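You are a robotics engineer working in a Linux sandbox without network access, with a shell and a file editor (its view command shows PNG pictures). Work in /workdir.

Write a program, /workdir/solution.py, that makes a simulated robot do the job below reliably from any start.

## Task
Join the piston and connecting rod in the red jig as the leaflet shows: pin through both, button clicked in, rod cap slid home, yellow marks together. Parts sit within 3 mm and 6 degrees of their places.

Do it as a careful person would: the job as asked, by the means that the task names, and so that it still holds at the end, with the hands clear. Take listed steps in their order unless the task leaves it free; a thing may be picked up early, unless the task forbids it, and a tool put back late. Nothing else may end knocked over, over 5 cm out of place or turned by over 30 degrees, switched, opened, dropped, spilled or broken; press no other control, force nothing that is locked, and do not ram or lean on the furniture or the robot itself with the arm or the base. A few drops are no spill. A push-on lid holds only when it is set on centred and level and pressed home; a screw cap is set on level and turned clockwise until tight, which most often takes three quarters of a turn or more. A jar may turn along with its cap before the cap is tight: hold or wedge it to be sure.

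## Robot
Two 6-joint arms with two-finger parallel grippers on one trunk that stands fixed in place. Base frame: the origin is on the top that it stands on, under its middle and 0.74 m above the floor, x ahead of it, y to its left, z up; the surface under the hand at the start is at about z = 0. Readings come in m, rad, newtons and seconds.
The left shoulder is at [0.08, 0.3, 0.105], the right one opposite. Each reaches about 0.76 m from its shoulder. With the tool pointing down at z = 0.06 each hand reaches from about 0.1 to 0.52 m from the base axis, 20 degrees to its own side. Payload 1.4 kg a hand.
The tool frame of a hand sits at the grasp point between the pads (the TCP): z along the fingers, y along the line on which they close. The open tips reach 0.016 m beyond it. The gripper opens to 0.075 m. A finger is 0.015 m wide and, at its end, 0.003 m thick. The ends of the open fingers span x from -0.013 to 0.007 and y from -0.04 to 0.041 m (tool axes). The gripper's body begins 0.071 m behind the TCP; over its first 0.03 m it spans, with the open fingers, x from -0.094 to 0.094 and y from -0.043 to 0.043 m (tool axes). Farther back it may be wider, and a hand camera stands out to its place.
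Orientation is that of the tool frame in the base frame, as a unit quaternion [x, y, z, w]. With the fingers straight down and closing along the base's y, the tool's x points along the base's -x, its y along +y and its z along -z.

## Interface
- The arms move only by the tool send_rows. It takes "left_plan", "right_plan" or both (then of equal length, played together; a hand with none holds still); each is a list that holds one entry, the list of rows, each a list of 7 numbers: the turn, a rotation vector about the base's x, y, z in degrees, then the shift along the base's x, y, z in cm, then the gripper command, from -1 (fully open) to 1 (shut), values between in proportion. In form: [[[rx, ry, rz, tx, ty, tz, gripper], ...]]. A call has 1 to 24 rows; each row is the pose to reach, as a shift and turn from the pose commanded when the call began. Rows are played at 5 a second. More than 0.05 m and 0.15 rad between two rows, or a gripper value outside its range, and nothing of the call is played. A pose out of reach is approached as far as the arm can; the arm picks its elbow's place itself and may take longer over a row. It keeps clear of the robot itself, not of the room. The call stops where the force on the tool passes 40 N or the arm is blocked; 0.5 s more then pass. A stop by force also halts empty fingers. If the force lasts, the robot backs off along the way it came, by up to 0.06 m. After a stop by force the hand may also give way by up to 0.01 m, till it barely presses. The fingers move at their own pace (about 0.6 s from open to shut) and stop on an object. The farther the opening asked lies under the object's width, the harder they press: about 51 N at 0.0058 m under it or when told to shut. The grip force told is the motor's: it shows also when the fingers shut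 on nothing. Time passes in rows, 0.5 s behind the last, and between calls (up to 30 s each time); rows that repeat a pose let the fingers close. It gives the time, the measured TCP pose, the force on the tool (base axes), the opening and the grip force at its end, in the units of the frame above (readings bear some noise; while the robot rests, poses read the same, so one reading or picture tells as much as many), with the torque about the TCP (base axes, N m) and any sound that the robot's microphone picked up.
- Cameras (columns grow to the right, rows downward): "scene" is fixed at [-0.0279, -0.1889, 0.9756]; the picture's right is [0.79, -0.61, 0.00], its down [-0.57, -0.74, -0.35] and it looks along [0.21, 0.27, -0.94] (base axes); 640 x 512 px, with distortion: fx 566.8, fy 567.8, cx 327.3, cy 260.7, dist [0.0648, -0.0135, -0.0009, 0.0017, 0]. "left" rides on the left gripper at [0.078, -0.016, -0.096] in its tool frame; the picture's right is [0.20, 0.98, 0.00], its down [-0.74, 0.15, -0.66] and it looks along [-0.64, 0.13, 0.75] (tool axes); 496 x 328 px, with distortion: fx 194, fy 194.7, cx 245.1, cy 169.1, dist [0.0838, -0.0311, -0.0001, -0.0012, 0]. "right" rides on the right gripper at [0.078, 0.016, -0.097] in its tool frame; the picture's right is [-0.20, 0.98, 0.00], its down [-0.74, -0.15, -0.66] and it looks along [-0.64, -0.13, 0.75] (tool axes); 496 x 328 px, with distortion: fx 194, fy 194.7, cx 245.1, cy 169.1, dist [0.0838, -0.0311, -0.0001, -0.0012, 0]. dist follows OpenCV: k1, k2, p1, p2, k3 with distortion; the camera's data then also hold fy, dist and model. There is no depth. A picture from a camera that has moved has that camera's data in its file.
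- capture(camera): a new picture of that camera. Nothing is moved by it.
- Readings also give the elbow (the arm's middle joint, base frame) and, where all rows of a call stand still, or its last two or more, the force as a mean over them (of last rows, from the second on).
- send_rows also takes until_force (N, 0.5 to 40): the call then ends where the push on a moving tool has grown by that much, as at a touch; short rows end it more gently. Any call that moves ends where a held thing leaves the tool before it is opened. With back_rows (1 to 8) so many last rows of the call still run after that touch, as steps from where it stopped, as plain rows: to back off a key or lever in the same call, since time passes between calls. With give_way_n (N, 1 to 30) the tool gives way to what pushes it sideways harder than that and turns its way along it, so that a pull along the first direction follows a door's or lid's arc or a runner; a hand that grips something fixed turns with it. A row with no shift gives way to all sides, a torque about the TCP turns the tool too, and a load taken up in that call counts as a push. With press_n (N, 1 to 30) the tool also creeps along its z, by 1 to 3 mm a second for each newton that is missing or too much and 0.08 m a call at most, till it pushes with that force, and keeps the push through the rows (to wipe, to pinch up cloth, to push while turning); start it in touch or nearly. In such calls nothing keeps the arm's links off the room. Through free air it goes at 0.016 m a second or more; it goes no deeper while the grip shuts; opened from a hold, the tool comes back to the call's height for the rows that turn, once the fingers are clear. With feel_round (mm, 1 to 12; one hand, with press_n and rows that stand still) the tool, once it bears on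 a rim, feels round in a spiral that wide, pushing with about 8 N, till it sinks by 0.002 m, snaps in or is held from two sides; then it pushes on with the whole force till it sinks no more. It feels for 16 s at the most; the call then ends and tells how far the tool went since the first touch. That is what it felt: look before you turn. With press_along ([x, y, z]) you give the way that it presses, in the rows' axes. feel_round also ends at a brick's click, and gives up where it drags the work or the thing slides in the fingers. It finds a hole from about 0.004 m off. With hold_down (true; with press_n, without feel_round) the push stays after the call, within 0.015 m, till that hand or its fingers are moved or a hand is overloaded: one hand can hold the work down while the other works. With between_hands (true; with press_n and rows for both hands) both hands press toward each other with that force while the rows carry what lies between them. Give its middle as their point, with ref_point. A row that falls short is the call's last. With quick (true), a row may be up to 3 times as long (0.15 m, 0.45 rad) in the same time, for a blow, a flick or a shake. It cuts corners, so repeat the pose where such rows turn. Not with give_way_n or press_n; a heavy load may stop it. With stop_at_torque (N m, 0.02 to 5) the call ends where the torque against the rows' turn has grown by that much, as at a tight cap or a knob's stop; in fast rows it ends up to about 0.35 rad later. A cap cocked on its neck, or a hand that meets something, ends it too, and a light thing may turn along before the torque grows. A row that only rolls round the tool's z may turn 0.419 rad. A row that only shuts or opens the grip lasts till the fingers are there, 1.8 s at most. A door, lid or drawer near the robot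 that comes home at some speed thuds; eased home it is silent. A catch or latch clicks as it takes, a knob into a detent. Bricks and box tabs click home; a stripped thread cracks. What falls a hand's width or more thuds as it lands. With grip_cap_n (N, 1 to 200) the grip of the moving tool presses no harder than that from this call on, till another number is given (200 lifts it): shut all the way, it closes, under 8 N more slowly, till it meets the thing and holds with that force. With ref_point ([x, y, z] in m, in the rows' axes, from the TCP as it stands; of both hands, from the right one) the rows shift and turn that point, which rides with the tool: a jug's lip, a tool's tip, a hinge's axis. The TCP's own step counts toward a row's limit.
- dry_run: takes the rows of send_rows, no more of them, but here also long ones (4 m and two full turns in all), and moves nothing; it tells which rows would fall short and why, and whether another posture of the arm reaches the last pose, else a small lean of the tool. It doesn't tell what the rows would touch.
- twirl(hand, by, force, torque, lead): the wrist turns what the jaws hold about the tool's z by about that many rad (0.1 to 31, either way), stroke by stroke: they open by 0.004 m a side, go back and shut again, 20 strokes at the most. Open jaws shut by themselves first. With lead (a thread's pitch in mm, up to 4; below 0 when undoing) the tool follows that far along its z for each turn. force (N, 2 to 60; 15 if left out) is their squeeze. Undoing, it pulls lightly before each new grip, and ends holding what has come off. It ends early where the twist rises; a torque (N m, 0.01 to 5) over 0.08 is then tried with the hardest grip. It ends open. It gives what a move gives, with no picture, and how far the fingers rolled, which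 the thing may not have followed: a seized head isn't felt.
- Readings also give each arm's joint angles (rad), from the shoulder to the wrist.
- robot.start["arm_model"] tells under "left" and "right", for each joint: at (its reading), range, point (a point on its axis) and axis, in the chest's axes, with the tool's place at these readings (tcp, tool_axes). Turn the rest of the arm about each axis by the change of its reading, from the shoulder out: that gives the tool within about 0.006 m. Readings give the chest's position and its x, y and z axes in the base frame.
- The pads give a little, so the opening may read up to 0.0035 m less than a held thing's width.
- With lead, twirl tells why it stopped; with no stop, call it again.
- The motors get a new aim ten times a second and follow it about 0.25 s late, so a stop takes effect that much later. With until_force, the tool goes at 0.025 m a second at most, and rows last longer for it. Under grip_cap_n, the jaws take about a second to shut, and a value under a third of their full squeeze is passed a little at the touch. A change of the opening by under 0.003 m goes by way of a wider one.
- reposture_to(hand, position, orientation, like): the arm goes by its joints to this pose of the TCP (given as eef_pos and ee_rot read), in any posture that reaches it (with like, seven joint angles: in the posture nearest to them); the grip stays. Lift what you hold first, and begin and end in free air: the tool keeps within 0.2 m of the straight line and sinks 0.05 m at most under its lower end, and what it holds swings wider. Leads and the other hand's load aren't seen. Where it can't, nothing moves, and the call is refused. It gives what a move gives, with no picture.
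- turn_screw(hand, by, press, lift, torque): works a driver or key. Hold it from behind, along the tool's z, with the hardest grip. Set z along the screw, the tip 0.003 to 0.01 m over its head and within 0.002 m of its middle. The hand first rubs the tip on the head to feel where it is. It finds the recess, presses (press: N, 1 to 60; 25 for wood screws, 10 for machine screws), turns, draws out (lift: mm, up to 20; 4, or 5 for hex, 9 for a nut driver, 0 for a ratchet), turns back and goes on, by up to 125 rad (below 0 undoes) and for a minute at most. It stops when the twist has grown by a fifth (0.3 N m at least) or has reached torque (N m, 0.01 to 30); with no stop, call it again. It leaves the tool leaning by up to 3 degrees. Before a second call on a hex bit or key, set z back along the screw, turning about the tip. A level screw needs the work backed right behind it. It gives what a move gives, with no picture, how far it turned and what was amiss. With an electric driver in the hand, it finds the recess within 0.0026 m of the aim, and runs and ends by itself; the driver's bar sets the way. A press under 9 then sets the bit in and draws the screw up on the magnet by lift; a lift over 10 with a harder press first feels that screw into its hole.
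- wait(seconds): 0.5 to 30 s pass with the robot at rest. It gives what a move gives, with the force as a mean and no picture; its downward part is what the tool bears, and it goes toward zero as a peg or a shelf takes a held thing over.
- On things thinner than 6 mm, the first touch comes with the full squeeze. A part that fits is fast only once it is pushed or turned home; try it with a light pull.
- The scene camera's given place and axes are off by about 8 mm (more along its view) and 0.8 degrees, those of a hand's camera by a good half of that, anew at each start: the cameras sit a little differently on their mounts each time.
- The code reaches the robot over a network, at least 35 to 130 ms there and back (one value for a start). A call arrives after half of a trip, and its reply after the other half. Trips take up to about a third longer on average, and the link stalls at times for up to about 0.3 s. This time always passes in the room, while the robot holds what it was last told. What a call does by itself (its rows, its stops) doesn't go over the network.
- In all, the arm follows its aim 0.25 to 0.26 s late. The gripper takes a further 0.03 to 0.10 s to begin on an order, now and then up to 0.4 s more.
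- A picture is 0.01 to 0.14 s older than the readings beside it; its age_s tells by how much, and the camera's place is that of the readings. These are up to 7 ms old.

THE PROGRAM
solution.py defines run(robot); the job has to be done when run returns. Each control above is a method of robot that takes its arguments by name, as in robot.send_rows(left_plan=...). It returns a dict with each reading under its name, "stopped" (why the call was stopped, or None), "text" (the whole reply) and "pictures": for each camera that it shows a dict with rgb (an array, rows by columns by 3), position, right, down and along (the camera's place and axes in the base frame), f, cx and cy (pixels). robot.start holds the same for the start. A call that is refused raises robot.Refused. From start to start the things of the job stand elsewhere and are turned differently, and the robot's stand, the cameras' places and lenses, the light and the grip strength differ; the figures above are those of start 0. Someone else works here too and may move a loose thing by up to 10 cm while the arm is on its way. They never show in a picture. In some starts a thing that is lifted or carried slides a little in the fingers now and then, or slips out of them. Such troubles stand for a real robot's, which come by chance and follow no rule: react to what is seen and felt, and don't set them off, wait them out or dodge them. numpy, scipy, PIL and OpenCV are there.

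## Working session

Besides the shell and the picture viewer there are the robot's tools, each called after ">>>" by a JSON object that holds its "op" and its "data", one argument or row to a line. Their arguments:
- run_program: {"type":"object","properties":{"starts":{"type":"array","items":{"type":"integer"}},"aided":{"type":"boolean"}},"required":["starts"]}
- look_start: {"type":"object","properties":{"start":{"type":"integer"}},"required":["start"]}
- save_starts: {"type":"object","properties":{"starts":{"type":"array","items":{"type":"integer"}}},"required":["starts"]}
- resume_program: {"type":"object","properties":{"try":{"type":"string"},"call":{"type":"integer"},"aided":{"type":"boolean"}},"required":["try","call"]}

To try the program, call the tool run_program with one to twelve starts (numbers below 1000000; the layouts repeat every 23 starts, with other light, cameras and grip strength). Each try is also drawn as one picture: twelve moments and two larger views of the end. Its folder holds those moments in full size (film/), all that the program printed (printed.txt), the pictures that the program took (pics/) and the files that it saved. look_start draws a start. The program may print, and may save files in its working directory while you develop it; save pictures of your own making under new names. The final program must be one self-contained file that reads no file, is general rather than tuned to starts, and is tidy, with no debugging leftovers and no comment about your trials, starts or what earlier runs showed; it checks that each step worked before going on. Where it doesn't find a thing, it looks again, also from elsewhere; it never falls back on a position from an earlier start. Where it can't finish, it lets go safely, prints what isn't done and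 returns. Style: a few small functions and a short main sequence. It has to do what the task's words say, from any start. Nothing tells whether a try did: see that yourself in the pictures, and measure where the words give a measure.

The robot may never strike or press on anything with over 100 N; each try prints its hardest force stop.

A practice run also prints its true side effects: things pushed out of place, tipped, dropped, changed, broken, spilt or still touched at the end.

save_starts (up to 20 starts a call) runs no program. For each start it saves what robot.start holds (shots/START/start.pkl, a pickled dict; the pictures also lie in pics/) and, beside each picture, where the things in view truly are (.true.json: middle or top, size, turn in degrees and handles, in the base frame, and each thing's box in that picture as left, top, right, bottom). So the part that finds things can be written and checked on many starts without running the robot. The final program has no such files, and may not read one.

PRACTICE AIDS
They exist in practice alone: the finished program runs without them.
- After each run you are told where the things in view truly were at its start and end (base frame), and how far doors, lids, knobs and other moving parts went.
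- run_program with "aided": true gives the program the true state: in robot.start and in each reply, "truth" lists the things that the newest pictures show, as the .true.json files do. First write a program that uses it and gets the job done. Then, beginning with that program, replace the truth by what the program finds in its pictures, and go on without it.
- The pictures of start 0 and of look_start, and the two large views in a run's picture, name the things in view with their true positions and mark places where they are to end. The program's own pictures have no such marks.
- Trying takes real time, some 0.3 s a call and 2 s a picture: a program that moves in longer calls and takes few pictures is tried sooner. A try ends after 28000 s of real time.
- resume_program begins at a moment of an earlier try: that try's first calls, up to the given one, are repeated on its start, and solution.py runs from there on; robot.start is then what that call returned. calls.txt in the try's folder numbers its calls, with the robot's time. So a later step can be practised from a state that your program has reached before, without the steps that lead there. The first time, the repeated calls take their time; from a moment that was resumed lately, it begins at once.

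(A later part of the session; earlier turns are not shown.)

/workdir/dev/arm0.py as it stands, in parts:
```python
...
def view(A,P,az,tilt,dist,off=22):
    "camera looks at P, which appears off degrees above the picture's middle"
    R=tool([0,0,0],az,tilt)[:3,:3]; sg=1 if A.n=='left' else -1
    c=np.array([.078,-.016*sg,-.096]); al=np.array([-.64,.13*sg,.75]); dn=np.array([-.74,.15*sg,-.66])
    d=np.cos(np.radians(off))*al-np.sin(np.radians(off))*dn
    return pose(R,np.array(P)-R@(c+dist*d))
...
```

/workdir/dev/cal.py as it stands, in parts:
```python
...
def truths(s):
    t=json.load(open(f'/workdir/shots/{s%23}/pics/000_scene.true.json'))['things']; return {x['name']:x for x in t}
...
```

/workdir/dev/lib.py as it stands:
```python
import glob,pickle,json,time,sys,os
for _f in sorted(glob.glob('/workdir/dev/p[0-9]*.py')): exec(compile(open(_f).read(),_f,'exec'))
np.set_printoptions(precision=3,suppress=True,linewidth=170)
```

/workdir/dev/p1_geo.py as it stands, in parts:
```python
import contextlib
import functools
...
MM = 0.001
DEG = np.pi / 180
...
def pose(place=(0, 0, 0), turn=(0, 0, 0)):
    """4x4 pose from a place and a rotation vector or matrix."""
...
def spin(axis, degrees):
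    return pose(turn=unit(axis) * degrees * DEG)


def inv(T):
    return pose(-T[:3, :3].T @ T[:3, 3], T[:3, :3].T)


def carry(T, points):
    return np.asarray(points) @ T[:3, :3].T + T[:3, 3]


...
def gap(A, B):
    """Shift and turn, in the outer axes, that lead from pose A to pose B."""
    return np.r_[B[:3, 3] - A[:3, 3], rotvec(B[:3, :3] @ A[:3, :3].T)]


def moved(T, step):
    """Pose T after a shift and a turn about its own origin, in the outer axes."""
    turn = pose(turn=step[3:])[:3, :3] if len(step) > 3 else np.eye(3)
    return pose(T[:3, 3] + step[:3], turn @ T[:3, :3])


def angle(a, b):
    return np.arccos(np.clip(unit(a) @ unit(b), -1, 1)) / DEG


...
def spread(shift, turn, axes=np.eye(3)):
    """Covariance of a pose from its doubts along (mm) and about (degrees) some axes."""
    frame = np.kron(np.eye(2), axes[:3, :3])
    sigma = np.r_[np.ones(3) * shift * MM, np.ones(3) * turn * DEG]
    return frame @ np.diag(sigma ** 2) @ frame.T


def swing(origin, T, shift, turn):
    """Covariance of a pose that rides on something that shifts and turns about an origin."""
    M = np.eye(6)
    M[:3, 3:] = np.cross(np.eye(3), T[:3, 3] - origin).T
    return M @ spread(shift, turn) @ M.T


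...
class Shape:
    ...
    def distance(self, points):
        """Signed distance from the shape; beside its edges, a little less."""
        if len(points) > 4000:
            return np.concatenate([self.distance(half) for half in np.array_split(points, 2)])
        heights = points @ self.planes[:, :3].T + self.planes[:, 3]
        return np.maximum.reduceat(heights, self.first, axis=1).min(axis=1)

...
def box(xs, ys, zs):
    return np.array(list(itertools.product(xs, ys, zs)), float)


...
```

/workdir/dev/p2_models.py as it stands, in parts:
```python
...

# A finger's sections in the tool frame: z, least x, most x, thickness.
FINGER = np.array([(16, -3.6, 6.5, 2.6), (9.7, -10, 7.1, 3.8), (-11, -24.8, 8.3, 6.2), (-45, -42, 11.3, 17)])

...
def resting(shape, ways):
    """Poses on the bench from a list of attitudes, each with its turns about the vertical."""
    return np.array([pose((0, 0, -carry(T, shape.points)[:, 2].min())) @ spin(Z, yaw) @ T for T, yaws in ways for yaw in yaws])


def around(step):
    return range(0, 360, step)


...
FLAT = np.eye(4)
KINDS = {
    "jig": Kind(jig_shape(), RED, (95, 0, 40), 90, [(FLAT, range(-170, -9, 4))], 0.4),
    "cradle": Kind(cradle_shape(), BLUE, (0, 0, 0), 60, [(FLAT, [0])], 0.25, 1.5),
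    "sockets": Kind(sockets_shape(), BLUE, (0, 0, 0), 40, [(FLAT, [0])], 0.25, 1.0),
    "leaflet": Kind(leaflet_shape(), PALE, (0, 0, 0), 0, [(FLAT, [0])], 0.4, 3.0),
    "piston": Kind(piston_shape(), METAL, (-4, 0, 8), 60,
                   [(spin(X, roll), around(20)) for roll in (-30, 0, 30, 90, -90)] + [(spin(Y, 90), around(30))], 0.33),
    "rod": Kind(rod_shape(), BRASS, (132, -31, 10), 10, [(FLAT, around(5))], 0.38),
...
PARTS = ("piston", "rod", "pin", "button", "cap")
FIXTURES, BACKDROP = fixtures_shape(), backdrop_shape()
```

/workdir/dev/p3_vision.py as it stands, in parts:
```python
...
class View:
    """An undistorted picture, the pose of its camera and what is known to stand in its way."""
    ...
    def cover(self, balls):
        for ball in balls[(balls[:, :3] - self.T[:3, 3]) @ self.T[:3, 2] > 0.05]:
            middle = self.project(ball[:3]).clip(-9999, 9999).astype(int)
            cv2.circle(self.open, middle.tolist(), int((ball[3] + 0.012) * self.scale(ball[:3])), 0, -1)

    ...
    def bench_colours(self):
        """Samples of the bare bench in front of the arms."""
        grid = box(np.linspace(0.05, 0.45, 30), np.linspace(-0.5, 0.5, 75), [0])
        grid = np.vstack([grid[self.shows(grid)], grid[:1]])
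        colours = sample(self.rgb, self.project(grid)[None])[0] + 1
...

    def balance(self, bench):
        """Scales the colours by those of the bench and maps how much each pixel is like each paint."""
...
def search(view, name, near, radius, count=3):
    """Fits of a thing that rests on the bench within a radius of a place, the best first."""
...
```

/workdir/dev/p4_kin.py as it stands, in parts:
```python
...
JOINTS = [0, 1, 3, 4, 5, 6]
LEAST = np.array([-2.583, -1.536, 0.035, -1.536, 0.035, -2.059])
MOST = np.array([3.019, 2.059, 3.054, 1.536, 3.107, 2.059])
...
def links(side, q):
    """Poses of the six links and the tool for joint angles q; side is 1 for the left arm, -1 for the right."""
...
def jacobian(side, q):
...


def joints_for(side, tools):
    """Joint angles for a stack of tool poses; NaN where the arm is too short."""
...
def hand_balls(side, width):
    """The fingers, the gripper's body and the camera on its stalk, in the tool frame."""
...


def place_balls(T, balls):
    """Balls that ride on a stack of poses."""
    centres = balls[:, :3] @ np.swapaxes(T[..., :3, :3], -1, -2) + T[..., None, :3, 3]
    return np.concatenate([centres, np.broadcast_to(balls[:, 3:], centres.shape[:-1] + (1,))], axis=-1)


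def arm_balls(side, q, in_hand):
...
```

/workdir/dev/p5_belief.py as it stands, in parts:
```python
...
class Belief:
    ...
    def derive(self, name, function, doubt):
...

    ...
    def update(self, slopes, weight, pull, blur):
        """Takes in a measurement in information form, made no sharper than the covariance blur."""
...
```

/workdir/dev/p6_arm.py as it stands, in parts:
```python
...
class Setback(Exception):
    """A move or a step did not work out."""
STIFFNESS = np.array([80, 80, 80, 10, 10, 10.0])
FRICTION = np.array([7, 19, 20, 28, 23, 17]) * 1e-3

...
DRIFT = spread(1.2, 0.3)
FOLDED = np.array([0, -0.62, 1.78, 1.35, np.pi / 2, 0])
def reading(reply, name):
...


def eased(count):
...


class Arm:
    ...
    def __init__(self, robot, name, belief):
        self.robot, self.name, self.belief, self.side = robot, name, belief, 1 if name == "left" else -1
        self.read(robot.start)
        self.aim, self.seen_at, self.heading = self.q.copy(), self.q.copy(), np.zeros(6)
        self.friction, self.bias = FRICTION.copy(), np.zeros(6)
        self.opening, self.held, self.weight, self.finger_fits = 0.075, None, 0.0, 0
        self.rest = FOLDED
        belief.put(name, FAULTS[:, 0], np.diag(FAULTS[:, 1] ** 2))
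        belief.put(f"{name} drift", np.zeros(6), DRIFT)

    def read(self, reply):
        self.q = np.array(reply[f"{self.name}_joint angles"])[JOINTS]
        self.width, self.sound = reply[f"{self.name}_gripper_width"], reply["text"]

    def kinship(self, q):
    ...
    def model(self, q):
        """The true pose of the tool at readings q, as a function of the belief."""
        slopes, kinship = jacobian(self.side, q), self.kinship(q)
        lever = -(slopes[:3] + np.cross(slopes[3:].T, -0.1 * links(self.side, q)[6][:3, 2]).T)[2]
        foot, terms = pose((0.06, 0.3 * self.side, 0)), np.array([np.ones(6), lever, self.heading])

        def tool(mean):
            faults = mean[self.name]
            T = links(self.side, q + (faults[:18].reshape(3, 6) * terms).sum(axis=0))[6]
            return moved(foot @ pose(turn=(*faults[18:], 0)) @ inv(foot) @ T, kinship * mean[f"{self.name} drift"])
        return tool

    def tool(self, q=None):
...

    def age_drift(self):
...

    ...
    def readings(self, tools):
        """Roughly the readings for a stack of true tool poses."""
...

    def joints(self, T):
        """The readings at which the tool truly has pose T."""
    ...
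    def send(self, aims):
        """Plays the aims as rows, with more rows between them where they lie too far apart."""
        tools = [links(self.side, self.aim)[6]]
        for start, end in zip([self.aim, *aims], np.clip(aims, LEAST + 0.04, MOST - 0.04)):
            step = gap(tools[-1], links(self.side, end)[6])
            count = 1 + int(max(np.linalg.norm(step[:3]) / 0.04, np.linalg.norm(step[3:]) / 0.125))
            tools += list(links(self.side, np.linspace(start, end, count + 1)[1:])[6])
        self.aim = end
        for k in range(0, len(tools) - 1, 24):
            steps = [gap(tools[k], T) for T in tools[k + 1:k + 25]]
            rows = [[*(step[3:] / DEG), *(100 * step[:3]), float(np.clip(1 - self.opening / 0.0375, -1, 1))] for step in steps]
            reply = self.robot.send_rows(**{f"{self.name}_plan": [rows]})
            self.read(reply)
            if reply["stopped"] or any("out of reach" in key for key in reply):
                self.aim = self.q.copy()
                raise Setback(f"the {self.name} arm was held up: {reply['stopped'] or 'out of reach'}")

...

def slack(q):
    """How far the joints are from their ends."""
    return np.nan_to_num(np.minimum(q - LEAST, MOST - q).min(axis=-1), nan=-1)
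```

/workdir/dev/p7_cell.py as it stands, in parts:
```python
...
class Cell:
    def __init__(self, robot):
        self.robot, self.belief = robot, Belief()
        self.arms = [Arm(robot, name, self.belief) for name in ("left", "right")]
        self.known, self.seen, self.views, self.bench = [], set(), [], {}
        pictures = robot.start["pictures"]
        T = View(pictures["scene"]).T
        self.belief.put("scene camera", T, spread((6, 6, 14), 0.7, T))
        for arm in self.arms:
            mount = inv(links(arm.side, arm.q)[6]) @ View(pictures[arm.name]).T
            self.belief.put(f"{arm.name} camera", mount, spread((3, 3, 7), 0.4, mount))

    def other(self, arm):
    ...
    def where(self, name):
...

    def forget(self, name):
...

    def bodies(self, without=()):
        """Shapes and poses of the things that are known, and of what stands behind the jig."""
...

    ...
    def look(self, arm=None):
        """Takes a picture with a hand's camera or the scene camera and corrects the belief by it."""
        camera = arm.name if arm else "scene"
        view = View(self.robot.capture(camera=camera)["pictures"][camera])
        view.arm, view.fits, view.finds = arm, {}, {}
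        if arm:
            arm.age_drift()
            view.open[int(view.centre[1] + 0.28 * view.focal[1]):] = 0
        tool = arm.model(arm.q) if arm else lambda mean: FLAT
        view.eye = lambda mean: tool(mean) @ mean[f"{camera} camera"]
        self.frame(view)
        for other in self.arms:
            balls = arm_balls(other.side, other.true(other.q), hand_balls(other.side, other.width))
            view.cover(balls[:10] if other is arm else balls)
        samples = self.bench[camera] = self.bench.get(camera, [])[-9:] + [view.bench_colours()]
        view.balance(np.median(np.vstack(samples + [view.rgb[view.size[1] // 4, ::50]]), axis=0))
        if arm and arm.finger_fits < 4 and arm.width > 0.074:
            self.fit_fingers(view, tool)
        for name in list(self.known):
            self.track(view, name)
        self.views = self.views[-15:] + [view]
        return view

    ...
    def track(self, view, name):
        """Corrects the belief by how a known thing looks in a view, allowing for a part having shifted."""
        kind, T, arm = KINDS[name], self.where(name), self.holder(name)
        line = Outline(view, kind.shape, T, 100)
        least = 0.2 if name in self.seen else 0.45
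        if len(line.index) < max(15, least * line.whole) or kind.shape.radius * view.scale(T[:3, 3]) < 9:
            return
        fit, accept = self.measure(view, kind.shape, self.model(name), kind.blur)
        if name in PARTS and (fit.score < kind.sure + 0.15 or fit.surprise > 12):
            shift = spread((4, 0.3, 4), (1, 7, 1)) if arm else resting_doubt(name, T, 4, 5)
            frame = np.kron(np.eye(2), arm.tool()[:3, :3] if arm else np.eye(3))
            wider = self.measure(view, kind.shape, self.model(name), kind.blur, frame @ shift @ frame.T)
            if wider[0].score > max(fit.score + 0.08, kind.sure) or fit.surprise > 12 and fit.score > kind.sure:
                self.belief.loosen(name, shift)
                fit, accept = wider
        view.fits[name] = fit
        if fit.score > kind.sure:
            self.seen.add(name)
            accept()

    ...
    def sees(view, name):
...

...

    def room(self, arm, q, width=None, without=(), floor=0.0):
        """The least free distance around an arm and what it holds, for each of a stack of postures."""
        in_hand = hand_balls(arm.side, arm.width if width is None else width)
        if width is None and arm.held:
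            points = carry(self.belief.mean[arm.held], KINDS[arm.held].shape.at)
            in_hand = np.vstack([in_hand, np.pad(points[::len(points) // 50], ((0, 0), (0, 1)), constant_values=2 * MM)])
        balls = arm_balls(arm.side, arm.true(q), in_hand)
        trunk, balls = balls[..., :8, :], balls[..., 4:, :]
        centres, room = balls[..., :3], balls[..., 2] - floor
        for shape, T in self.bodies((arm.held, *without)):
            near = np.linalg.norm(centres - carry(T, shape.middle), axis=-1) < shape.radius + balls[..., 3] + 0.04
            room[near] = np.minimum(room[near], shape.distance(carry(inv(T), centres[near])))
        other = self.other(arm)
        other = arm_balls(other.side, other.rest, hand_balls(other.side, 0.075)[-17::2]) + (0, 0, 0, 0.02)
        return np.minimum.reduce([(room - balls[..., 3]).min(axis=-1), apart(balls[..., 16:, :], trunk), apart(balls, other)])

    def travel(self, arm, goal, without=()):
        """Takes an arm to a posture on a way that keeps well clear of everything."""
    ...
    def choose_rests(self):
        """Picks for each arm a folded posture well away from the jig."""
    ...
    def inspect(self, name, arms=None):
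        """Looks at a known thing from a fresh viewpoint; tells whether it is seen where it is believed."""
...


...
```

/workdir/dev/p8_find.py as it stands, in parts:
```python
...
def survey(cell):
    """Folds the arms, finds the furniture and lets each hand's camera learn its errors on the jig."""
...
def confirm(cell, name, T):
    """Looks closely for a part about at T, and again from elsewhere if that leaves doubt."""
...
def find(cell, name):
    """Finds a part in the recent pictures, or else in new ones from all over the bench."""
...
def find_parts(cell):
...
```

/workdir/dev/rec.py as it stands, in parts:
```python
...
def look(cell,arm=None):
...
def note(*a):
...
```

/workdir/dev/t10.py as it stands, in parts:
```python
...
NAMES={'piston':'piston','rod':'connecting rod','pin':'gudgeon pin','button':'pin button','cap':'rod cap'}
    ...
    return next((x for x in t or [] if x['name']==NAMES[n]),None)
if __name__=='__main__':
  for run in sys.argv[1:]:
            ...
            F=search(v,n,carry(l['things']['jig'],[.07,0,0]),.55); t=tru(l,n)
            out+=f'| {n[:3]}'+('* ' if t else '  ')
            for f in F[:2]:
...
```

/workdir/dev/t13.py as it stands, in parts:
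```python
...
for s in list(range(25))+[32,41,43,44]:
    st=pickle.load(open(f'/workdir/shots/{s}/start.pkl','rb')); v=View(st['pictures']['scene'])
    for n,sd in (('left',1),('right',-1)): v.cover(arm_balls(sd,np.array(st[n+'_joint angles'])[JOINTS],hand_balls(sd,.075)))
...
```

```bash
cd /workdir/dev; python - <<'E'
import re
def sub(f,a,b,n=1):
    s=open(f).read(); assert s.count(a)>=1,(f,a); open(f,'w').write(s.replace(a,b) if n==0 else s.replace(a,b,n))
sub('p1_geo.py','''def swing(origin, T, shift, turn):
    """Covariance of a pose that rides on something that shifts and turns about an origin."""
    M = np.eye(6)
    M[:3, 3:] = np.cross(np.eye(3), T[:3, 3] - origin).T
    return M @ spread(shift, turn) @ M.T
''','''def lever(arm):
    """Turns the step of a body at one point into its step at the end of an arm from there."""
    return np.block([[np.eye(3), np.cross(np.eye(3), arm).T], [np.zeros((3, 3)), np.eye(3)]])


def swing(origin, T, shift, turn):
    """Covariance of a pose that rides on something that shifts and turns about an origin."""
    return lever(T[:3, 3] - origin) @ spread(shift, turn) @ lever(T[:3, 3] - origin).T


def raised(T, height):
    return T + np.outer((0, 0, height, 0), (0, 0, 0, 1))
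''')
sub('p4_kin.py','LEAST = np.array([-2.583, -1.536, 0.035,','LEAST = np.array([-2.583, -1.536, 0.45,')
s=open('p6_arm.py').read()
s=s.replace('FRICTION = np.array([7, 19, 20, 28, 23, 17]) * 1e-3','FRICTION = np.array([7, 18, 20, 21, 16, 14]) * 1e-3\nSUBSETS = np.array(list(itertools.product((0, 1), repeat=6)))[1:, None]')
s=s.replace('''        self.q = np.array(reply[f"{self.name}_joint angles"])[JOINTS]
        self.width, self.sound = reply[f"{self.name}_gripper_width"], reply["text"]
''','''        """Takes the joints' readings, sharpened by the tool's pose, which is told in finer steps."""
        q, scale = np.array(reply[f"{self.name}_joint angles"])[JOINTS], np.array([6, 6, 6, 1, 1, 1])
        slopes = jacobian(self.side, q) * scale[:, None]
        miss = gap(links(self.side, q)[6], reading(reply, self.name)) * scale
        self.q = q + np.linalg.solve(slopes.T @ slopes + np.eye(6), slopes.T @ miss)
        self.width = reply[f"{self.name}_gripper_width"]
        self.clicks += "click" in reply["text"]
''')
s=s.replace('''        self.read(robot.start)
''','''        self.clicks, self.opening, self.held, self.weight, self.finger_fits = 0, 0.075, None, 0.0, 0
        self.read(robot.start)
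        self.mount = inv(links(self.side, self.q)[6]) @ View(robot.start["pictures"][name]).T
''')
s=s.replace('''        self.friction, self.bias = FRICTION.copy(), np.zeros(6)
        self.opening, self.held, self.weight, self.finger_fits = 0.075, None, 0.0, 0
        self.rest = FOLDED
''','''        self.friction, self.bias, self.rest = FRICTION.copy(), np.zeros(6), FOLDED
''')
s=s.replace('''        belief.put(f"{name} drift", np.zeros(6), DRIFT)
''','''        belief.put(f"{name} drift", np.zeros(6), DRIFT)
        belief.put(f"{name} camera", self.mount, spread((3, 3, 7), 0.4, self.mount))
''')
s=s.replace('''        lever = -(slopes''','''        reach = -(slopes''').replace('np.ones(6), lever, self.heading','np.ones(6), reach, self.heading')
a=s.index('                self.aim = self.q.copy()\n                raise'); b=s.index('def slack')
s=s[:a]+'''                self.rest_aim()
                raise Setback(f"the {self.name} arm was held up: {reply['stopped'] or 'out of reach'}")

    def rest_aim(self):
        """After a stop it is open what the motors aim at, so they are told anew to stay where they are."""
        self.aim = self.q.copy()
        T = links(self.side, self.q)[6]
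        with contextlib.suppress(self.robot.Refused):
            self.read(self.robot.reposture_to(hand=self.name, position=T[:3, 3].tolist(), like=np.insert(self.q, 2, 0).tolist(),
                                              orientation=Rotation.from_matrix(T[:3, :3]).as_quat().tolist()))

    def load(self, q, force=0, point=None):
        """How far the aim must lie past q for the hand to carry its load and push with a force at a point."""
        slopes = lever(0 * Z if point is None else point - self.tool(q)[:3, 3]) @ jacobian(self.side, q)
        return slopes[:3].T @ (force + self.weight * Z) / STIFFNESS

    def follow(self, path, force=0, learn=False):
        """Moves along a path of readings; a slow move in free air teaches the joints' friction."""
        start, last, aim, aims = self.q, self.q, self.q + self.bias, []
        for q in path:
            going = np.abs(q - last) > 0.0015
            self.heading = np.where(going, np.sign(q - last), self.heading)
            last = np.where(going, q, last)
            aim = np.where(going, q + self.bias + self.friction * self.heading, aim)
            aims.append(aim + self.load(q, force))
        self.send(aims + aims[-1:])
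        if learn:
            short = np.where(last != start, last - self.q, 0).clip(-0.012, 0.012)
            self.bias = self.bias + 0.2 * short
            self.friction = np.clip(self.friction + 0.2 * short * self.heading, 0.5 * FRICTION, 2 * FRICTION)

    def sweep(self, postures):
        """Goes through postures on straight lines of the joints, easing into each."""
        path = [self.q]
        for q in postures:
            path += list(path[-1] + (q - path[-1]) * eased(3 + int(np.abs(q - path[-1]).max() / 0.085)))
        self.follow(path[1:])

    def glide(self, T, speed=0.04, force=None):
        """Goes to a pose on a straight line; a force, be it nil, is given for a move in touch with something."""
        start = self.tool()
        step = gap(start, T)
        count = 3 + int(max(np.linalg.norm(step[:3]) / (0.2 * speed), np.linalg.norm(step[3:]) / 0.06))
        path = [self.joints(moved(start, step * share)) for share in eased(count)]
        self.follow(path, 0 if force is None else force, force is None)

    def settle(self, T, point, within=0.8 * MM, length=0.03, force=None):
        """Nudges as few joints as will do until the tool has pose T, judged at a point; turns count by a length."""
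        for _ in range(4):
            weigh = np.diag([1, 1, 0.5, length, length, length]) @ lever(point - self.tool()[:3, 3])
            miss, slopes = weigh @ gap(self.tool(), T), weigh @ jacobian(self.side, self.q) * SUBSETS
            if np.linalg.norm(miss) < within:
                return
            steps = np.linalg.pinv(slopes) @ miss
            left = np.einsum("ijk,ik->ij", slopes, steps) - miss
            best = np.argmin((left ** 2).sum(axis=1) + 0.0025 ** 2 * (slopes ** 2).sum(axis=(1, 2)))
            self.follow(self.q + steps[best] * eased(4), 0 if force is None else force, force is None)

    def press(self, force, point):
        """Bears on what the hand touches at a point with a growing force, and eases off again."""
        push = self.load(self.q, force, point)
        push = push + self.friction * np.tanh(push / self.friction)
        self.send(self.q + self.bias + push * np.r_[np.linspace(0.2, 1, 7), 1, 1, 1][:, None])
        self.send(np.linspace(self.aim, self.q + self.bias, 4)[1:])

    def grip(self, opening):
        """Opens or shuts the fingers with the arm at ease."""
        self.opening, self.weight = opening, 0.0
        self.send([self.q + self.bias] * 5)


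'''+s[b:]
open('p6_arm.py','w').write(s)
sub('p7_cell.py','''        pictures = robot.start["pictures"]
        T = View(pictures["scene"]).T
        self.belief.put("scene camera", T, spread((6, 6, 14), 0.7, T))
        for arm in self.arms:
            mount = inv(links(arm.side, arm.q)[6]) @ View(pictures[arm.name]).T
            self.belief.put(f"{arm.name} camera", mount, spread((3, 3, 7), 0.4, mount))
''','''        T = View(robot.start["pictures"]["scene"]).T
        self.belief.put("scene camera", T, spread((6, 6, 14), 0.7, T))
''')
sub('p7_cell.py','''            arm.age_drift()
''','''            arm.q = joints_for(arm.side, view.T @ inv(arm.mount))
            arm.age_drift()
''')
sub('p7_cell.py','''            shift = spread((4, 0.3, 4), (1, 7, 1)) if arm''','''            shift = swing(PAD, self.belief.mean[name], (4, 0.4, 4), (1.5, 7, 1.5)) if arm''')
sub('p2_models.py','''FINGER = np.array([(16''','''PAD = np.array([1.5, 0, 11]) * MM
FINGER = np.array([(16''')
sub('p2_models.py','''# A finger's sections in the tool frame: z, least x, most x, thickness.''','''# In the tool frame: the middle of the pads, and a finger's sections as z, least x, most x and thickness.''')
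sub('p2_models.py',"around(30))], 0.33)","around(30))], 0.37)")
E
cat > p9_plan.py <<'E'


# ---------------------------------------------------------------- taking hold

HOVER = 0.05
WEIGHTS = {"piston": 3.0, "rod": 4.0, "pin": 0.7, "button": 0.4, "cap": 1.0}


def grasps(site, closing, width, leans, cost=0.0):
    """Tool poses in a part's frame, with width and cost, that close on a site (mm); leans count from straight down."""
    for way, lean in itertools.product((closing, -closing), leans):
        ahead = carry(spin(closing, lean), -Z)
        axes = np.array([np.cross(way, ahead), way, ahead]).T
        yield pose(np.array(site) * MM - axes @ PAD, axes), width * MM, cost


GRASPS = {
    "piston": [*grasps((-5.6, 0, 17), X, 43.6, range(-60, 61, 10))],
    "rod": [*grasps((85, 0, -1), Y, 21.5, range(-40, 41, 10))],
    "pin": [*grasps((0, 0, 15), Y, 18.8, around(10)), *grasps((0, 0, 3), Y, 18.8, around(10), 0.3)],
    "button": [*grasps((0, 0, 4), Y, 23, around(10)), *grasps((0, 0, 0), Y, 23, range(100, 261, 10), 0.3)],
    "cap": [*grasps((25.5, 0, 0), X, 10.5, range(-40, 41, 10)),
            *grasps((9, 29.5, 0), Y, 17, range(-40, 41, 10), 1), *grasps((9, -29.5, 0), Y, 17, range(-40, 41, 10), 1)],
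}

# How a part may be set down between two grasps: the attitude in which it comes to rest, and others that tip into it.
PARKINGS = {"pin": [[FLAT], [spin(Y, 90)]], "button": [[FLAT, spin(Y, 20)], [spin(Y, 90), spin(Y, 105)]]}


def twins(name, T):
    """The poses that a part's symmetry makes the same as T, as far as they can matter to a grasp."""
    if name not in ("pin", "button"):
        return T[None]
    ends = [T, T @ spin(X, 180)] if name == "pin" else [T]
    if abs(T[2, 2]) > 0.95:
        return np.array([max(ends, key=lambda end: end[2, 2]) @ spin(Z, yaw) for yaw in around(20)])
    return np.array([end @ pose(turn=np.arctan2(end[2, 1], end[2, 0]) * Z) for end in ends])


def tightness(margin):
    return np.where(margin > -2 * MM, (np.maximum(6 * MM - margin, 0) / (3 * MM)) ** 2, np.inf)


def strain(arm, tools):
    """What it costs an arm to come down to each of a stack of tool poses, if nothing but the bench is in the way."""
    costs = np.full(tools.shape[:-2], np.inf)
    fit = (tools[..., 2, 2] < -0.55) & (np.abs(tools[..., 2, 1]) < 0.3)
    fit[fit] = slack(arm.readings(tools[fit])) > 0.1
    tools, balls = tools[fit], hand_balls(arm.side, 0.04)
    free = np.minimum(*(slack(arm.readings(raised(tools, height))) for height in (0, HOVER)))
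    lowest = (tools[:, 2, :3] @ balls[:, :3].T - balls[:, 3]).min(axis=1, initial=1) + tools[:, 2, 3]
    lean = np.arccos(-tools[:, 2, 2].clip(-1, 1)) / (35 * DEG)
    costs[fit] = np.where((free > 0.1) & (lowest > 0), 0.5 * lean ** 2 + 0.5 * lean ** 4 + tightness(lowest + 3 * MM)
                          + (np.maximum(0.3 - free, 0) / 0.15) ** 2, np.inf)
    return costs


def crowding(cell, arm, name, tools, widths):
    """What the things around add to the cost of some tool poses, and how wide the fingers had best be open there."""
    costs, openings = np.zeros(len(tools)), np.zeros(len(tools))
    for width in np.unique(widths):
        rows = widths == width
        postures = arm.readings(np.array([raised(tools[rows], height) for height in (0, 0.015, HOVER)]))
        spare = np.array([18, 12, 7]) * MM
        margins = np.array([np.minimum(cell.room(arm, postures, width + more, [name], -1).min(axis=0), more / 2) for more in spare])
        costs[rows], openings[rows] = tightness(margins.max(axis=0)), width + spare[margins.argmax(axis=0)]
    return costs, openings


class Holds:
    """The cost of each grasp by each arm for each of a stack of poses of a part."""

    def __init__(self, cell, name, poses, choices=None):
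        self.cell, self.name, self.poses, self.checked = cell, name, poses, set()
        self.grips, self.widths, extra = map(np.array, zip(*(choices or GRASPS[name])))
        self.costs = np.hstack([strain(arm, poses[:, None] @ self.grips) + extra for arm in cell.arms])
        self.openings = np.zeros_like(self.costs)

    def check(self, rows):
        """Adds the cost of crowding to some rows; tells whether they all had it already."""
        rows = set(rows) - self.checked
        for row, (k, arm) in itertools.product(rows, enumerate(self.cell.arms)):
            usable = np.flatnonzero(np.isfinite(self.costs[row].reshape(2, -1)[k]))
            more, openings = crowding(self.cell, arm, self.name, self.poses[row] @ self.grips[usable], self.widths[usable])
            self.costs[row, usable + k * len(self.grips)] += more
            self.openings[row, usable + k * len(self.grips)] = openings
        self.checked |= rows
        return not rows

    def hold(self, row, column):
        k, grip = divmod(column, len(self.grips))
        return Hold(self.cell.arms[k], self.poses[row], self.grips[grip], self.widths[grip], self.openings[row, column])


Hold = collections.namedtuple("Hold", "arm pose grip width opening")


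def parkings(cell, name):
    """Poses on free spots of the bench, a number for the rest that each leads to, and whether it is that rest."""
    shape, poses, states, final = KINDS[name].shape, [], [], []
    spots = carry(cell.where("jig"), box(np.arange(-0.3, 0.5, 0.085), (-0.16, -0.11, 0.11, 0.16), [0])) * (1, 1, 0)
    for k, attitudes in enumerate(PARKINGS.get(name, [[FLAT]])):
        upright = len(twins(name, attitudes[0])) > 2
        for (n, spot), attitude, yaw in itertools.product(enumerate(spots), attitudes, around(30)):
            T = resting(shape, [(attitude, [yaw])])[0]
            poses.append(moved(T, spot - carry(T, shape.middle) * (1, 1, 0)))
            states.append(((k * 100 + n) * 360 + yaw * (not upright)))
            final.append(attitude is attitudes[0])
    poses = np.array(poses)
    free = cell.clearance(place_balls(poses, part_balls(name)), [name]).min(axis=1) > 0.015
    return poses[free], np.unique(np.array(states)[free], return_inverse=True)[1], np.array(final)[free]


def route(holds, states, final):
    """The cheapest chain of grasps from the last state but one to the last, as (row, column, row) and its cost."""
    placing = holds.costs * np.where(states == states.max(), 2, 1)[:, None] + 0.5 * ~final[:, None]
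    picking = np.where(final[:, None], holds.costs, np.inf)
    to_go = np.r_[np.full(states.max(), np.inf), 0]
    for _ in range(5):
        onward = placing + to_go[states][:, None]
        totals = picking + onward.min(axis=0) + 2.5
        np.minimum.at(to_go, states, totals.min(axis=1))
    state, chain = states.max() - 1, []
    while np.isfinite(to_go[state]) and state != states.max() and len(chain) < 5:
        row, column = np.unravel_index(np.where((states == state)[:, None], totals, np.inf).argmin(), totals.shape)
        chain.append((row, column, onward[:, column].argmin()))
        state = states[chain[-1][2]]
    return chain, to_go[-2]


def plan(cell, name, goal):
    """The next grasp on a part's way to a goal, the hold with which it ends, and whether that is at the goal."""
    starts, goals = twins(name, cell.where(name)), twins(name, goal)
    for direct in (True, False):
        poses, states, final = (np.zeros((0, 4, 4)), np.zeros(0, int), np.zeros(0, bool)) if direct else parkings(cell, name)
        states = np.r_[states, np.repeat(states.max(initial=-1) + np.array([1, 2]), (len(starts), len(goals)))]
        final = np.r_[final, np.ones(len(starts) + len(goals), bool)]
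        holds = Holds(cell, name, np.vstack([poses, starts, goals]))
        chain, cost = route(holds, states, final)
        while not holds.check(row for link in chain for row in link[::2]):
            chain, cost = route(holds, states, final)
        if chain and (cost < 6 or not direct):
            start, column, end = chain[0]
            return holds.hold(start, column), holds.hold(end, column), len(chain) == 1
    raise Setback(f"no way to grasp the {name}")
E
python - <<'E'
def sub(f,a,b,n=1):
    s=open(f).read(); assert s.count(a)>=1,(f,a); open(f,'w').write(s.replace(a,b) if n==0 else s.replace(a,b,n))
sub('p1_geo.py','import contextlib','import collections\nimport contextlib')
sub('p7_cell.py','''    def room(self, arm''','''    def clearance(self, balls, without=()):
        """The free distance around each of a stack of balls, up to 4 cm."""
        centres, room = balls[..., :3], balls[..., 3] + 0.04
        for shape, T in self.bodies(without):
            near = np.linalg.norm(centres - carry(T, shape.middle), axis=-1) < shape.radius + room
            room[near] = np.minimum(room[near], shape.distance(carry(inv(T), centres[near])))
        return room - balls[..., 3]

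    def room(self, arm''')
sub('p7_cell.py','''            points = carry(self.belief.mean[arm.held], KINDS[arm.held].shape.at)
            in_hand = np.vstack([in_hand, np.pad(points[::len(points) // 50], ((0, 0), (0, 1)), constant_values=2 * MM)])
''','''            in_hand = np.vstack([in_hand, place_balls(self.belief.mean[arm.held], part_balls(arm.held))])
''')
sub('p7_cell.py','''        centres, room = balls[..., :3], balls[..., 2] - floor
        for shape, T in self.bodies((arm.held, *without)):
            near = np.linalg.norm(centres - carry(T, shape.middle), axis=-1) < shape.radius + balls[..., 3] + 0.04
            room[near] = np.minimum(room[near], shape.distance(carry(inv(T), centres[near])))
''','''        room = np.minimum(balls[..., 2] - balls[..., 3] - floor, self.clearance(balls, (arm.held, *without)))
''')
sub('p7_cell.py','[(room - balls[..., 3]).min(axis=-1), apart','[room.min(axis=-1), apart')
sub('p4_kin.py','''def place_balls(''','''def part_balls(name):
    points = KINDS[name].shape.at
    return np.pad(points[::len(points) // 50], ((0, 0), (0, 1)), constant_values=2 * MM)


def place_balls(''')
E
cat > t21.py <<'E'
"planner on the true layouts"
import lib
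from t10 import *
def layout(s):
    st=pickle.load(open(f'/workdir/shots/{s}/start.pkl','rb'))
    class Rb: start=st; Refused=ValueError
    cell=Cell(Rb()); f=f'/workdir/dev/jig{s}.npy'; f='/tmp/jig%d.npy'%s
    if not os.path.exists(f):
        best=None
        for k in (s,s+23):
            if not os.path.exists(f'/workdir/shots/{k}'): continue
            st=pickle.load(open(f'/workdir/shots/{k}/start.pkl','rb')); v=View(st['pictures']['scene'])
            for n,sd in (('left',1),('right',-1)): v.cover(arm_balls(sd,np.array(st[n+'_joint angles'])[JOINTS],hand_balls(sd,.075)))
            v.screens=[(FIXTURES,FLAT)]; v.balance(np.median(v.bench_colours(),axis=0))
            for r in search(v,'jig',np.array([.28,0,0]),.36,3)[:1]:
                g=max((Fit(v,KINDS['jig'].shape,T,spread((10,10,.1),(.1,.1,2)),T) for T in [r.T@pose((x,0,0)) for x in np.linspace(-.05,.05,15)]),key=lambda f:f.merit)
                if best is None or g.merit>best.merit: best=g
        np.save(f,best.T if best else np.zeros((4,4)))
    J=np.load(f)
    if not J.any(): return None
    J=pose((*J[:2,3],0),np.arctan2(J[1,0],J[0,0])*Z); t=truths(s)
    def put(n,T): cell.belief.put(n,T,spread(1,1)); cell.known.append(n)
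    put('jig',J)
    for n,(p,_,_) in FURNITURE.items(): put(n,J@pose(np.array(p)*MM))
    if 'leaflet' in t: x=t['leaflet']; L=pose((*x['centre'][:2],0),x['yaw']*DEG*Z)@pose((0,-.05,0)); cell.belief.mean['leaflet']=L
    for n in PARTS:
        x=t.get(NAMES[n])
        if not x: print(s,'no',n); continue
        A=spin(Z,x['yaw'])@spin(X if n=='piston' and x['centre'][2]>.03 else Y,x['tilt']*(x['tilt']>6)); T=resting(KINDS[n].shape,[(A,[0])])[0]
        put(n,moved(T,(x['centre']-carry(T,KINDS[n].shape.middle))*(1,1,0)))
    cell.choose_rests(); return cell
if __name__=='__main__':
  for s in map(int,sys.argv[1:]):
    cell=layout(s)
    if not cell: print(s,'no jig'); continue
    J=cell.where('jig'); o=f'{s}: '
    for n,g,fin in (('piston',(-28,0,50.5),(-31,0,50.5)),('rod',(20,0,50.3),(-31,0,50.3)),('pin',(-31,0,80.5),None),('button',(-31,0,84),(-31,0,81)),('cap',(146,0,50.3),(108,0,50.3))):
        if n not in cell.known: continue
        t0=time.time(); o+=f' | {n[:3]} '
        try:
            for k in range(5):
                a,b,done=plan(cell,n,J@pose(np.array(g)*MM)); le=lambda h:angle((h.pose@h.grip)[:3,2],-Z)
                o+=f"{a.arm.name[0].upper()}{le(a):.0f}/{le(b):.0f}"+(f"o{(min(a.opening,b.opening)-a.width)*1000:.0f}" if min(a.opening,b.opening)-a.width<.015 else '')+' '
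                if done: break
                T=b.pose
                if n=='button':
                    tl=angle(T[:3,2],Z); T=T@spin(Y,-20 if 10<tl<30 else -15 if tl>100 else 0)
                cell.belief.mean[n]=T
        except Setback as e: o+='FAIL '
        o+=f'({time.time()-t0:.0f}s)'
        if fin: cell.belief.mean[n]=J@pose(np.array(fin)*MM)
        else: cell.forget(n)
    print(o,flush=True)
E
export OMP_NUM_THREADS=1; (python t21.py 0 1 2 3 4 5 6 7 8 9 10 11 > /tmp/a.txt 2>&1 &  python t21.py 12 13 14 15 16 17 18 19 20 21 22 > /tmp/b.txt 2>&1; wait); cat /tmp/a.txt /tmp/b.txt
```

```text
0:  | pis L10/10 (0s) | rod L0/0 (0s) | pin L20/20o12 (1s) | but L10/10o7 (4s) | cap R0/0 (0s)
1:  | pis L10/10 L10/10 (0s) | rod R10/10 (0s) | pin L40/50o12 L10/10o12 (2s) | but FAIL (0s) | cap R0/0 (0s)
2:  | pis L33/10 (0s) | rod R0/0 (0s) | pin R20/20 (0s) | but L10/10o12 (2s) | cap R0/0o12 (0s)
3:  | pis L10/10 (0s) | rod L10/10 (0s) | pin R20/20 (0s) | but R20/20 (0s) | cap R0/0 (0s)
4:  | pis L8/30 L10/10 (0s) | rod L0/0 (0s) | pin L20/20o12 (1s) | but R0/0 L20/20o12 (5s) | cap L10/10 (0s)
5:  | pis L10/10 (0s) | rod L10/10 (0s) | pin R0/0 L20/20o12 (3s) | but L40/35o12 R50/40 L20/20o12 (5s) | cap R10/10 (0s)
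6:  | pis L0/0 (0s) | rod L10/10 (0s) | pin R30/30 (0s) | but R30/30 (0s) | cap R0/0 (0s)
7:  | pis L10/10 L10/10 (0s) | rod L0/0 (0s) | pin L20/20o12 (1s) | but L20/20 L20/20o12 (4s) | cap R10/10 (0s)
8:  | pis L2/10 L10/10 (0s) | rod R10/10 (0s) | pin L20/20 (0s) | but R20/20 (0s) | cap R0/0 (0s)
9:  | pis L10/10 (0s) | rod R0/0 (0s) | pin R40/50o7 (2s) | but R40/35o12 L50/40 L20/20 (12s) | cap R30/30 R0/0 (1s)
10:  | pis L10/10 (0s) | rod L0/0 L10/10 (0s) | pin L40/50 L10/10o12 (1s) | but R30/30 (0s) | cap R0/0 (0s)
11:  | pis L0/0 (0s) | rod R0/0 (0s) | pin R20/20 (0s) | but R20/20 (0s) | cap L30/30 (0s)
12:  | pis L10/10 L10/10 (0s) | rod L10/10 (0s) | pin L30/30 (0s) | but L20/20 (1s) | cap R0/0 (0s)
13:  | pis L20/20 (0s) | rod R0/0 (0s) | pin FAIL (1s) | but R10/10 (1s) | cap R0/0 (0s)
14:  | pis L0/0 L10/10 (0s) | rod L10/10 (0s) | pin L20/20o12 (0s) | but L20/20 (1s) | cap R0/0 (0s)
15:  | pis L10/10 (0s) | rod L0/0 (0s) | pin R20/20 (1s) | but R13/50o7 (1s) | cap R0/0 (0s)
16:  | pis L18/10 (0s) | rod L0/0 (0s) | pin L20/20o12 (1s) | but L20/20o12 (1s) | cap R20/20 (0s)
17:  | pis L0/0 L10/10 (0s) | rod L0/0 (0s) | pin L20/20o12 (1s) | but L20/20 (1s) | cap L20/20 (0s)
18:  | pis FAIL (0s) | rod L10/10 (0s) | pin R30/30 (0s) | but R30/45 L40/50o12 (4s) | cap R0/0o12 (0s)
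19:  | pis L10/10 (0s) | rod L10/10 (0s) | pin R30/30 (0s) | but L20/20 (0s) | cap R0/0 R0/0 (1s)
20:  | pis R10/10 (0s) | rod R0/0 (0s) | pin R30/30 (0s) | but R20/20o12 (1s) | cap R20/20 (0s)
21:  | pis L50/50 (0s) | rod FAIL (0s) | pin L50/50o7 (1s) | but L50/50o7 (1s) | cap R10/10 R30/30 (1s)
22:  | pis L10/10 (0s) | rod L10/10 (0s) | pin R30/30 (0s) | but L0/0 (4s) | cap R0/0 (0s)
```

```bash
cd /workdir/dev; cat > p9y_hand.py <<'E'


# ---------------------------------------------------------------- moving parts

def relocate(cell, name):
    """Finds a part anew that is not where it was believed to be."""
    T = cell.where(name)
    cell.forget(name)
    cell.views = []
    if not confirm(cell, name, T):
        for arm in cell.arms:
            cell.use(arm)
        cell.look()
        find(cell, name)


def rise(arm, height=HOVER):
    """Lifts a hand straight up, as far as it reaches."""
    for T in (raised(arm.tool(), share * height) for share in (1, 0.7, 0.4)):
        if slack(arm.readings(T)) > 0.08:
            return arm.glide(T, 0.05)


def take(cell, name, hold):
    """Brings the fingers round a part and shuts them."""
    arm, twin = cell.use(hold.arm), inv(cell.where(name)) @ hold.pose
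    cell.belief.derive(name, lambda mean: mean[name] @ twin, np.zeros((6, 6)))
    arm.opening = 0.075
    cell.travel(arm, arm.joints(raised(cell.where(name) @ hold.grip, HOVER)))
    if not cell.sees(cell.look(arm), name):
        raise Setback(f"the {name} is not under the hand")
    arm.opening, T = hold.opening, cell.where(name) @ hold.grip
    arm.glide(raised(T, 0.035))
    arm.glide(T, 0.03)
    arm.settle(T, carry(T, PAD), 1.3 * MM)
    arm.grip(0)
    if not -4.5 * MM < arm.width - hold.width < 2 * MM:
        arm.grip(hold.opening)
        raise Setback(f"the fingers missed the {name}")
    tool, pads = arm.model(arm.q), pose(PAD)

    def in_hand(mean):
        slip = gap(pads, inv(tool(mean)) @ mean[name] @ hold.grip @ pads) * (1, 0, 1, 0, 1, 0)
        return moved(pads, slip) @ inv(hold.grip @ pads)
    cell.belief.derive(name, in_hand, swing(PAD, inv(hold.grip), (0.8, 0.4, 0.6), (1, 1.5, 1)))
    arm.held = name


def laid(T, height):
    return pose((*T[:2, 3], height), np.arctan2(T[1, 0], T[0, 0]) * Z)


class Carrier:
    """A hand that holds a part for a goal. Offsets are in mm along the jig's axes, from that goal."""

    def __init__(self, cell, hold, goal, feature=(0, 0, 0)):
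        self.cell, self.arm, self.name, self.opening = cell, hold.arm, hold.arm.held, hold.opening
        self.goal, self.twin, self.feature = goal, inv(goal()) @ hold.pose, np.array(feature) * MM

    def target(self, offset):
        return moved(self.goal() @ self.twin, self.cell.where("jig")[:3, :3] @ offset * MM)

    def tool(self, offset):
        return self.target(offset) @ inv(self.cell.belief.mean[self.name])

    def offset(self):
        there, here = (carry(T, self.feature) for T in (self.target((0, 0, 0)), self.cell.where(self.name)))
        return (here - there) @ self.cell.where("jig")[:3, :3] / MM

    def arrive(self):
        self.arm.weight = WEIGHTS[self.name]
        rise(self.arm)
        self.cell.look(self.arm)
        self.cell.travel(self.arm, self.arm.joints(self.tool((0, 0, HOVER / MM))))
        self.cell.look(self.arm)

    def line_up(self, offset, within=0.8, length=0.03, force=None):
        """Goes to an offset, looks, and corrects."""
        self.go(offset, force)
        self.cell.look(self.arm)
        self.arm.settle(self.tool(offset), carry(self.target(offset), self.feature), within * MM, length, self.push(force))

    def push(self, force):
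        return None if force is None else self.cell.where("jig")[:3, :3] @ force

    def go(self, offset, force=None):
        self.arm.glide(self.tool(offset), 0.025, self.push(force))
        return self.offset()

    def press(self, force):
        self.arm.press(self.push(force), carry(self.cell.where(self.name), self.feature))
        return self.offset()

    def let_go(self, flat=None):
        """Opens the fingers and lifts the hand; the part is taken to lie flat at a height if one is given."""
        model = self.cell.model(self.name)
        self.cell.belief.derive(self.name, lambda mean: model(mean) if flat is None else laid(model(mean), flat),
                                spread((1, 1, 0.5), (0.7, 0.7, 1)))
        self.arm.held = None
        self.arm.grip(self.opening)
        rise(self.arm)
        self.arm.opening = 0.075


def set_down(cell, hold):
    """Puts the part in a hand down on the bench, and looks how it came to rest."""
    hand = Carrier(cell, hold, lambda: hold.pose)
    hand.arrive()
    hand.go((0, 0, 6))
    hand.go((0, 0, -2), (0, 0, -1))
    hand.let_go()
    relocate(cell, hand.name)


def fetch(cell, name, goal, feature=(0, 0, 0)):
    """Brings a part over its goal, by way of the bench if no single grasp will do."""
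    for _ in range(5):
        start, end, direct = plan(cell, name, goal())
        take(cell, name, start)
        if direct:
            hand = Carrier(cell, end, goal, feature)
            hand.arrive()
            return hand
        set_down(cell, end)
    raise Setback(f"the {name} cannot be brought into a good grasp")


def take_to_slide(cell, name, goal):
    """Grasps a part where it lies on the jig in a way that also suits the end of its slide."""
    holds = Holds(cell, name, np.array([cell.where(name), goal()]))
    holds.check((0, 1))
    costs = holds.costs.sum(axis=0)
    if not np.isfinite(costs.min()):
        raise Setback(f"no way to slide the {name}")
    take(cell, name, holds.hold(0, costs.argmin()))
    return Carrier(cell, holds.hold(1, costs.argmin()), goal)
E
cat >> rec.py <<'E'
def things(cell):
    for k,kw,r in cell.robot.log[::-1]:
        if r.get('truth'): t=r['truth']; return t['things'] if isinstance(t,dict) else t
    return []
def state(cell,tag,*more):
    J=cell.where('jig'); o=f'{tag} c{len(cell.robot.log)-1}: '
    for n in PARTS:
        if n in cell.known:
            g=gap(FLAT,inv(J)@cell.where(n))
            if abs(g[1])<.06 and -.08<g[0]<.22: o+=f'{n} {(g[:3]*1000).round(1)} {(g[3:]/DEG).round(1)} '
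    note(o,*more)
def checkpoint(cell,tag):
    r=cell.robot; n=len(r.log)-1+getattr(cell,'offset',0)
    d=dict(belief=cell.belief,known=cell.known,seen=cell.seen,bench=cell.bench,arms=[{k:v for k,v in a.__dict__.items() if k not in('robot','belief')} for a in cell.arms],call=n,more={k:v for k,v in cell.__dict__.items() if k in('done',)})
    pickle.dump(d,open(f'cp_{tag}.pkl','wb')); note(f'CHECKPOINT {tag} call {n}')
def restore(robot,path):
    d=pickle.load(open(path,'rb')); cell=Cell.__new__(Cell); cell.robot,cell.belief,cell.known,cell.seen,cell.bench,cell.views,cell.offset=robot,d['belief'],d['known'],d['seen'],d['bench'],[],d['call']; cell.__dict__.update(d['more'])
    cell.arms=[Arm.__new__(Arm) for _ in d['arms']]
    for a,x in zip(cell.arms,d['arms']): a.__dict__.update(x); a.robot,a.belief=robot,cell.belief
    return cell
def logged(cls,name):
    f=getattr(cls,name)
    def g(h,*a,**k):
        r=f(h,*a,**k); last=next(c[2] for c in h.cell.robot.log[::-1] if c[0]!='capture')
        extra=[l for l in last['text'].split('\n') if any(w in l.lower() for w in('sound','click','thud','heard'))]
        state(h.cell,f'  {name}{a}',f"F{np.array(last[h.arm.name+'_contact_force'])} w{h.arm.width*1000:.1f}",*extra); return r
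    setattr(cls,name,g)
for n in('go','line_up','press','let_go','arrive'): logged(Carrier,n)
_take=take
def take(cell,name,hold):
    note(f'take {name} {hold.arm.name} lean {angle((hold.pose@hold.grip)[:3,2],-Z):.0f} open {hold.opening*1000:.0f}'); _take(cell,name,hold); note(f'  width {hold.arm.width*1000:.1f} in hand',gap(inv(hold.grip),cell.belief.mean[name])*1000)
lib.take=take
E
cat > ../solution.py <<'E'
import sys; sys.path.insert(0,'/workdir/dev')
from rec import *
LEVEL=50.4*MM
def on_jig(cell,x): return cell.where('jig')@pose((x*MM,0,LEVEL))
def bore(cell,z): return pose(cell.where('piston')[:3,3]+z*MM*Z,cell.where('jig')[:3,:3])
def check(cell,*names):
    for n in names: cell.inspect(n); state(cell,'inspect '+n,[(t['name'][:6],t['centre'],t['yaw'],t['tilt']) for t in things(cell) if 'carton' not in t['name'] and t['name']!='leaflet'])
@guarded
def run(robot):
    cell=Cell(robot); survey(cell); find_parts(cell); checkpoint(cell,'found')
    cell.inspect('piston')
    h=fetch(cell,'piston',lambda:on_jig(cell,-28))
    h.line_up((0,0,32),1.2); h.line_up((0,0,7)); h.go((0,0,-3),(0,0,-3)); h.go((-7,0,-2),(-1,0,-3)); cell.look(h.arm); h.let_go(LEVEL)
    check(cell,'piston','piston'); checkpoint(cell,'piston')
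    cell.inspect('rod')
    h=fetch(cell,'rod',lambda:on_jig(cell,20),(130,0,0))
    h.line_up((0,0,12),1.2); h.go((0,0,-2),(0,0,-3)); h.let_go(LEVEL)
    check(cell,'rod'); checkpoint(cell,'rodlaid')
    h=take_to_slide(cell,'rod',lambda:bore(cell,0))
    for x in (30,12): h.line_up((x,0,0),1,.06,(0,0,-2))
    h.go((-6,0,0),(-2,0,-2)); cell.look(h.arm); state(cell,'in'); h.let_go(LEVEL)
    check(cell,'rod','piston'); checkpoint(cell,'rod')
    cell.inspect('pin')
    h=fetch(cell,'pin',lambda:bore(cell,30),(0,0,-24))
    for k in range(4):
        h.line_up((0,0,26))
        if h.go((0,0,-3),(0,0,-1))[2]<2: break
    cell.look(h.arm); h.let_go(); cell.forget('pin')
    check(cell,'piston'); checkpoint(cell,'pin')
    cell.inspect('button')
    h=fetch(cell,'button',lambda:bore(cell,30.5),(0,0,-7.5))
    h.line_up((0,0,9)); h.go((0,0,-1),(0,0,-1)); cell.look(h.arm)
    for f in (6,12,20,28):
        h.press((0,0,-f))
        if h.arm.clicks: break
    cell.look(h.arm); h.let_go()
    check(cell,'button','button'); checkpoint(cell,'button')
    cell.inspect('cap')
    h=fetch(cell,'cap',lambda:laid(cell.where('rod')@pose((.178,0,0)),LEVEL))
    h.line_up((0,0,12),1.2); h.go((0,0,-2),(0,0,-2)); h.let_go(LEVEL)
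    check(cell,'cap'); checkpoint(cell,'caplaid')
    h=take_to_slide(cell,'cap',lambda:cell.where('rod')@pose((.1391,0,0)))
    for k in range(3):
        h.line_up((35,0,0),.6,.03,(0,0,-1))
        if h.go((22,0,0),(-1,0,-1))[0]<28: break
    h.go((-3,0,0),(-2,0,-1)); cell.look(h.arm); h.press((-8,0,-1)); cell.look(h.arm); h.press((-14,0,-1)); h.let_go(LEVEL)
    check(cell,'cap','cap')
    for a in cell.arms: cell.use(a)
E
```

```text
(no output)
```

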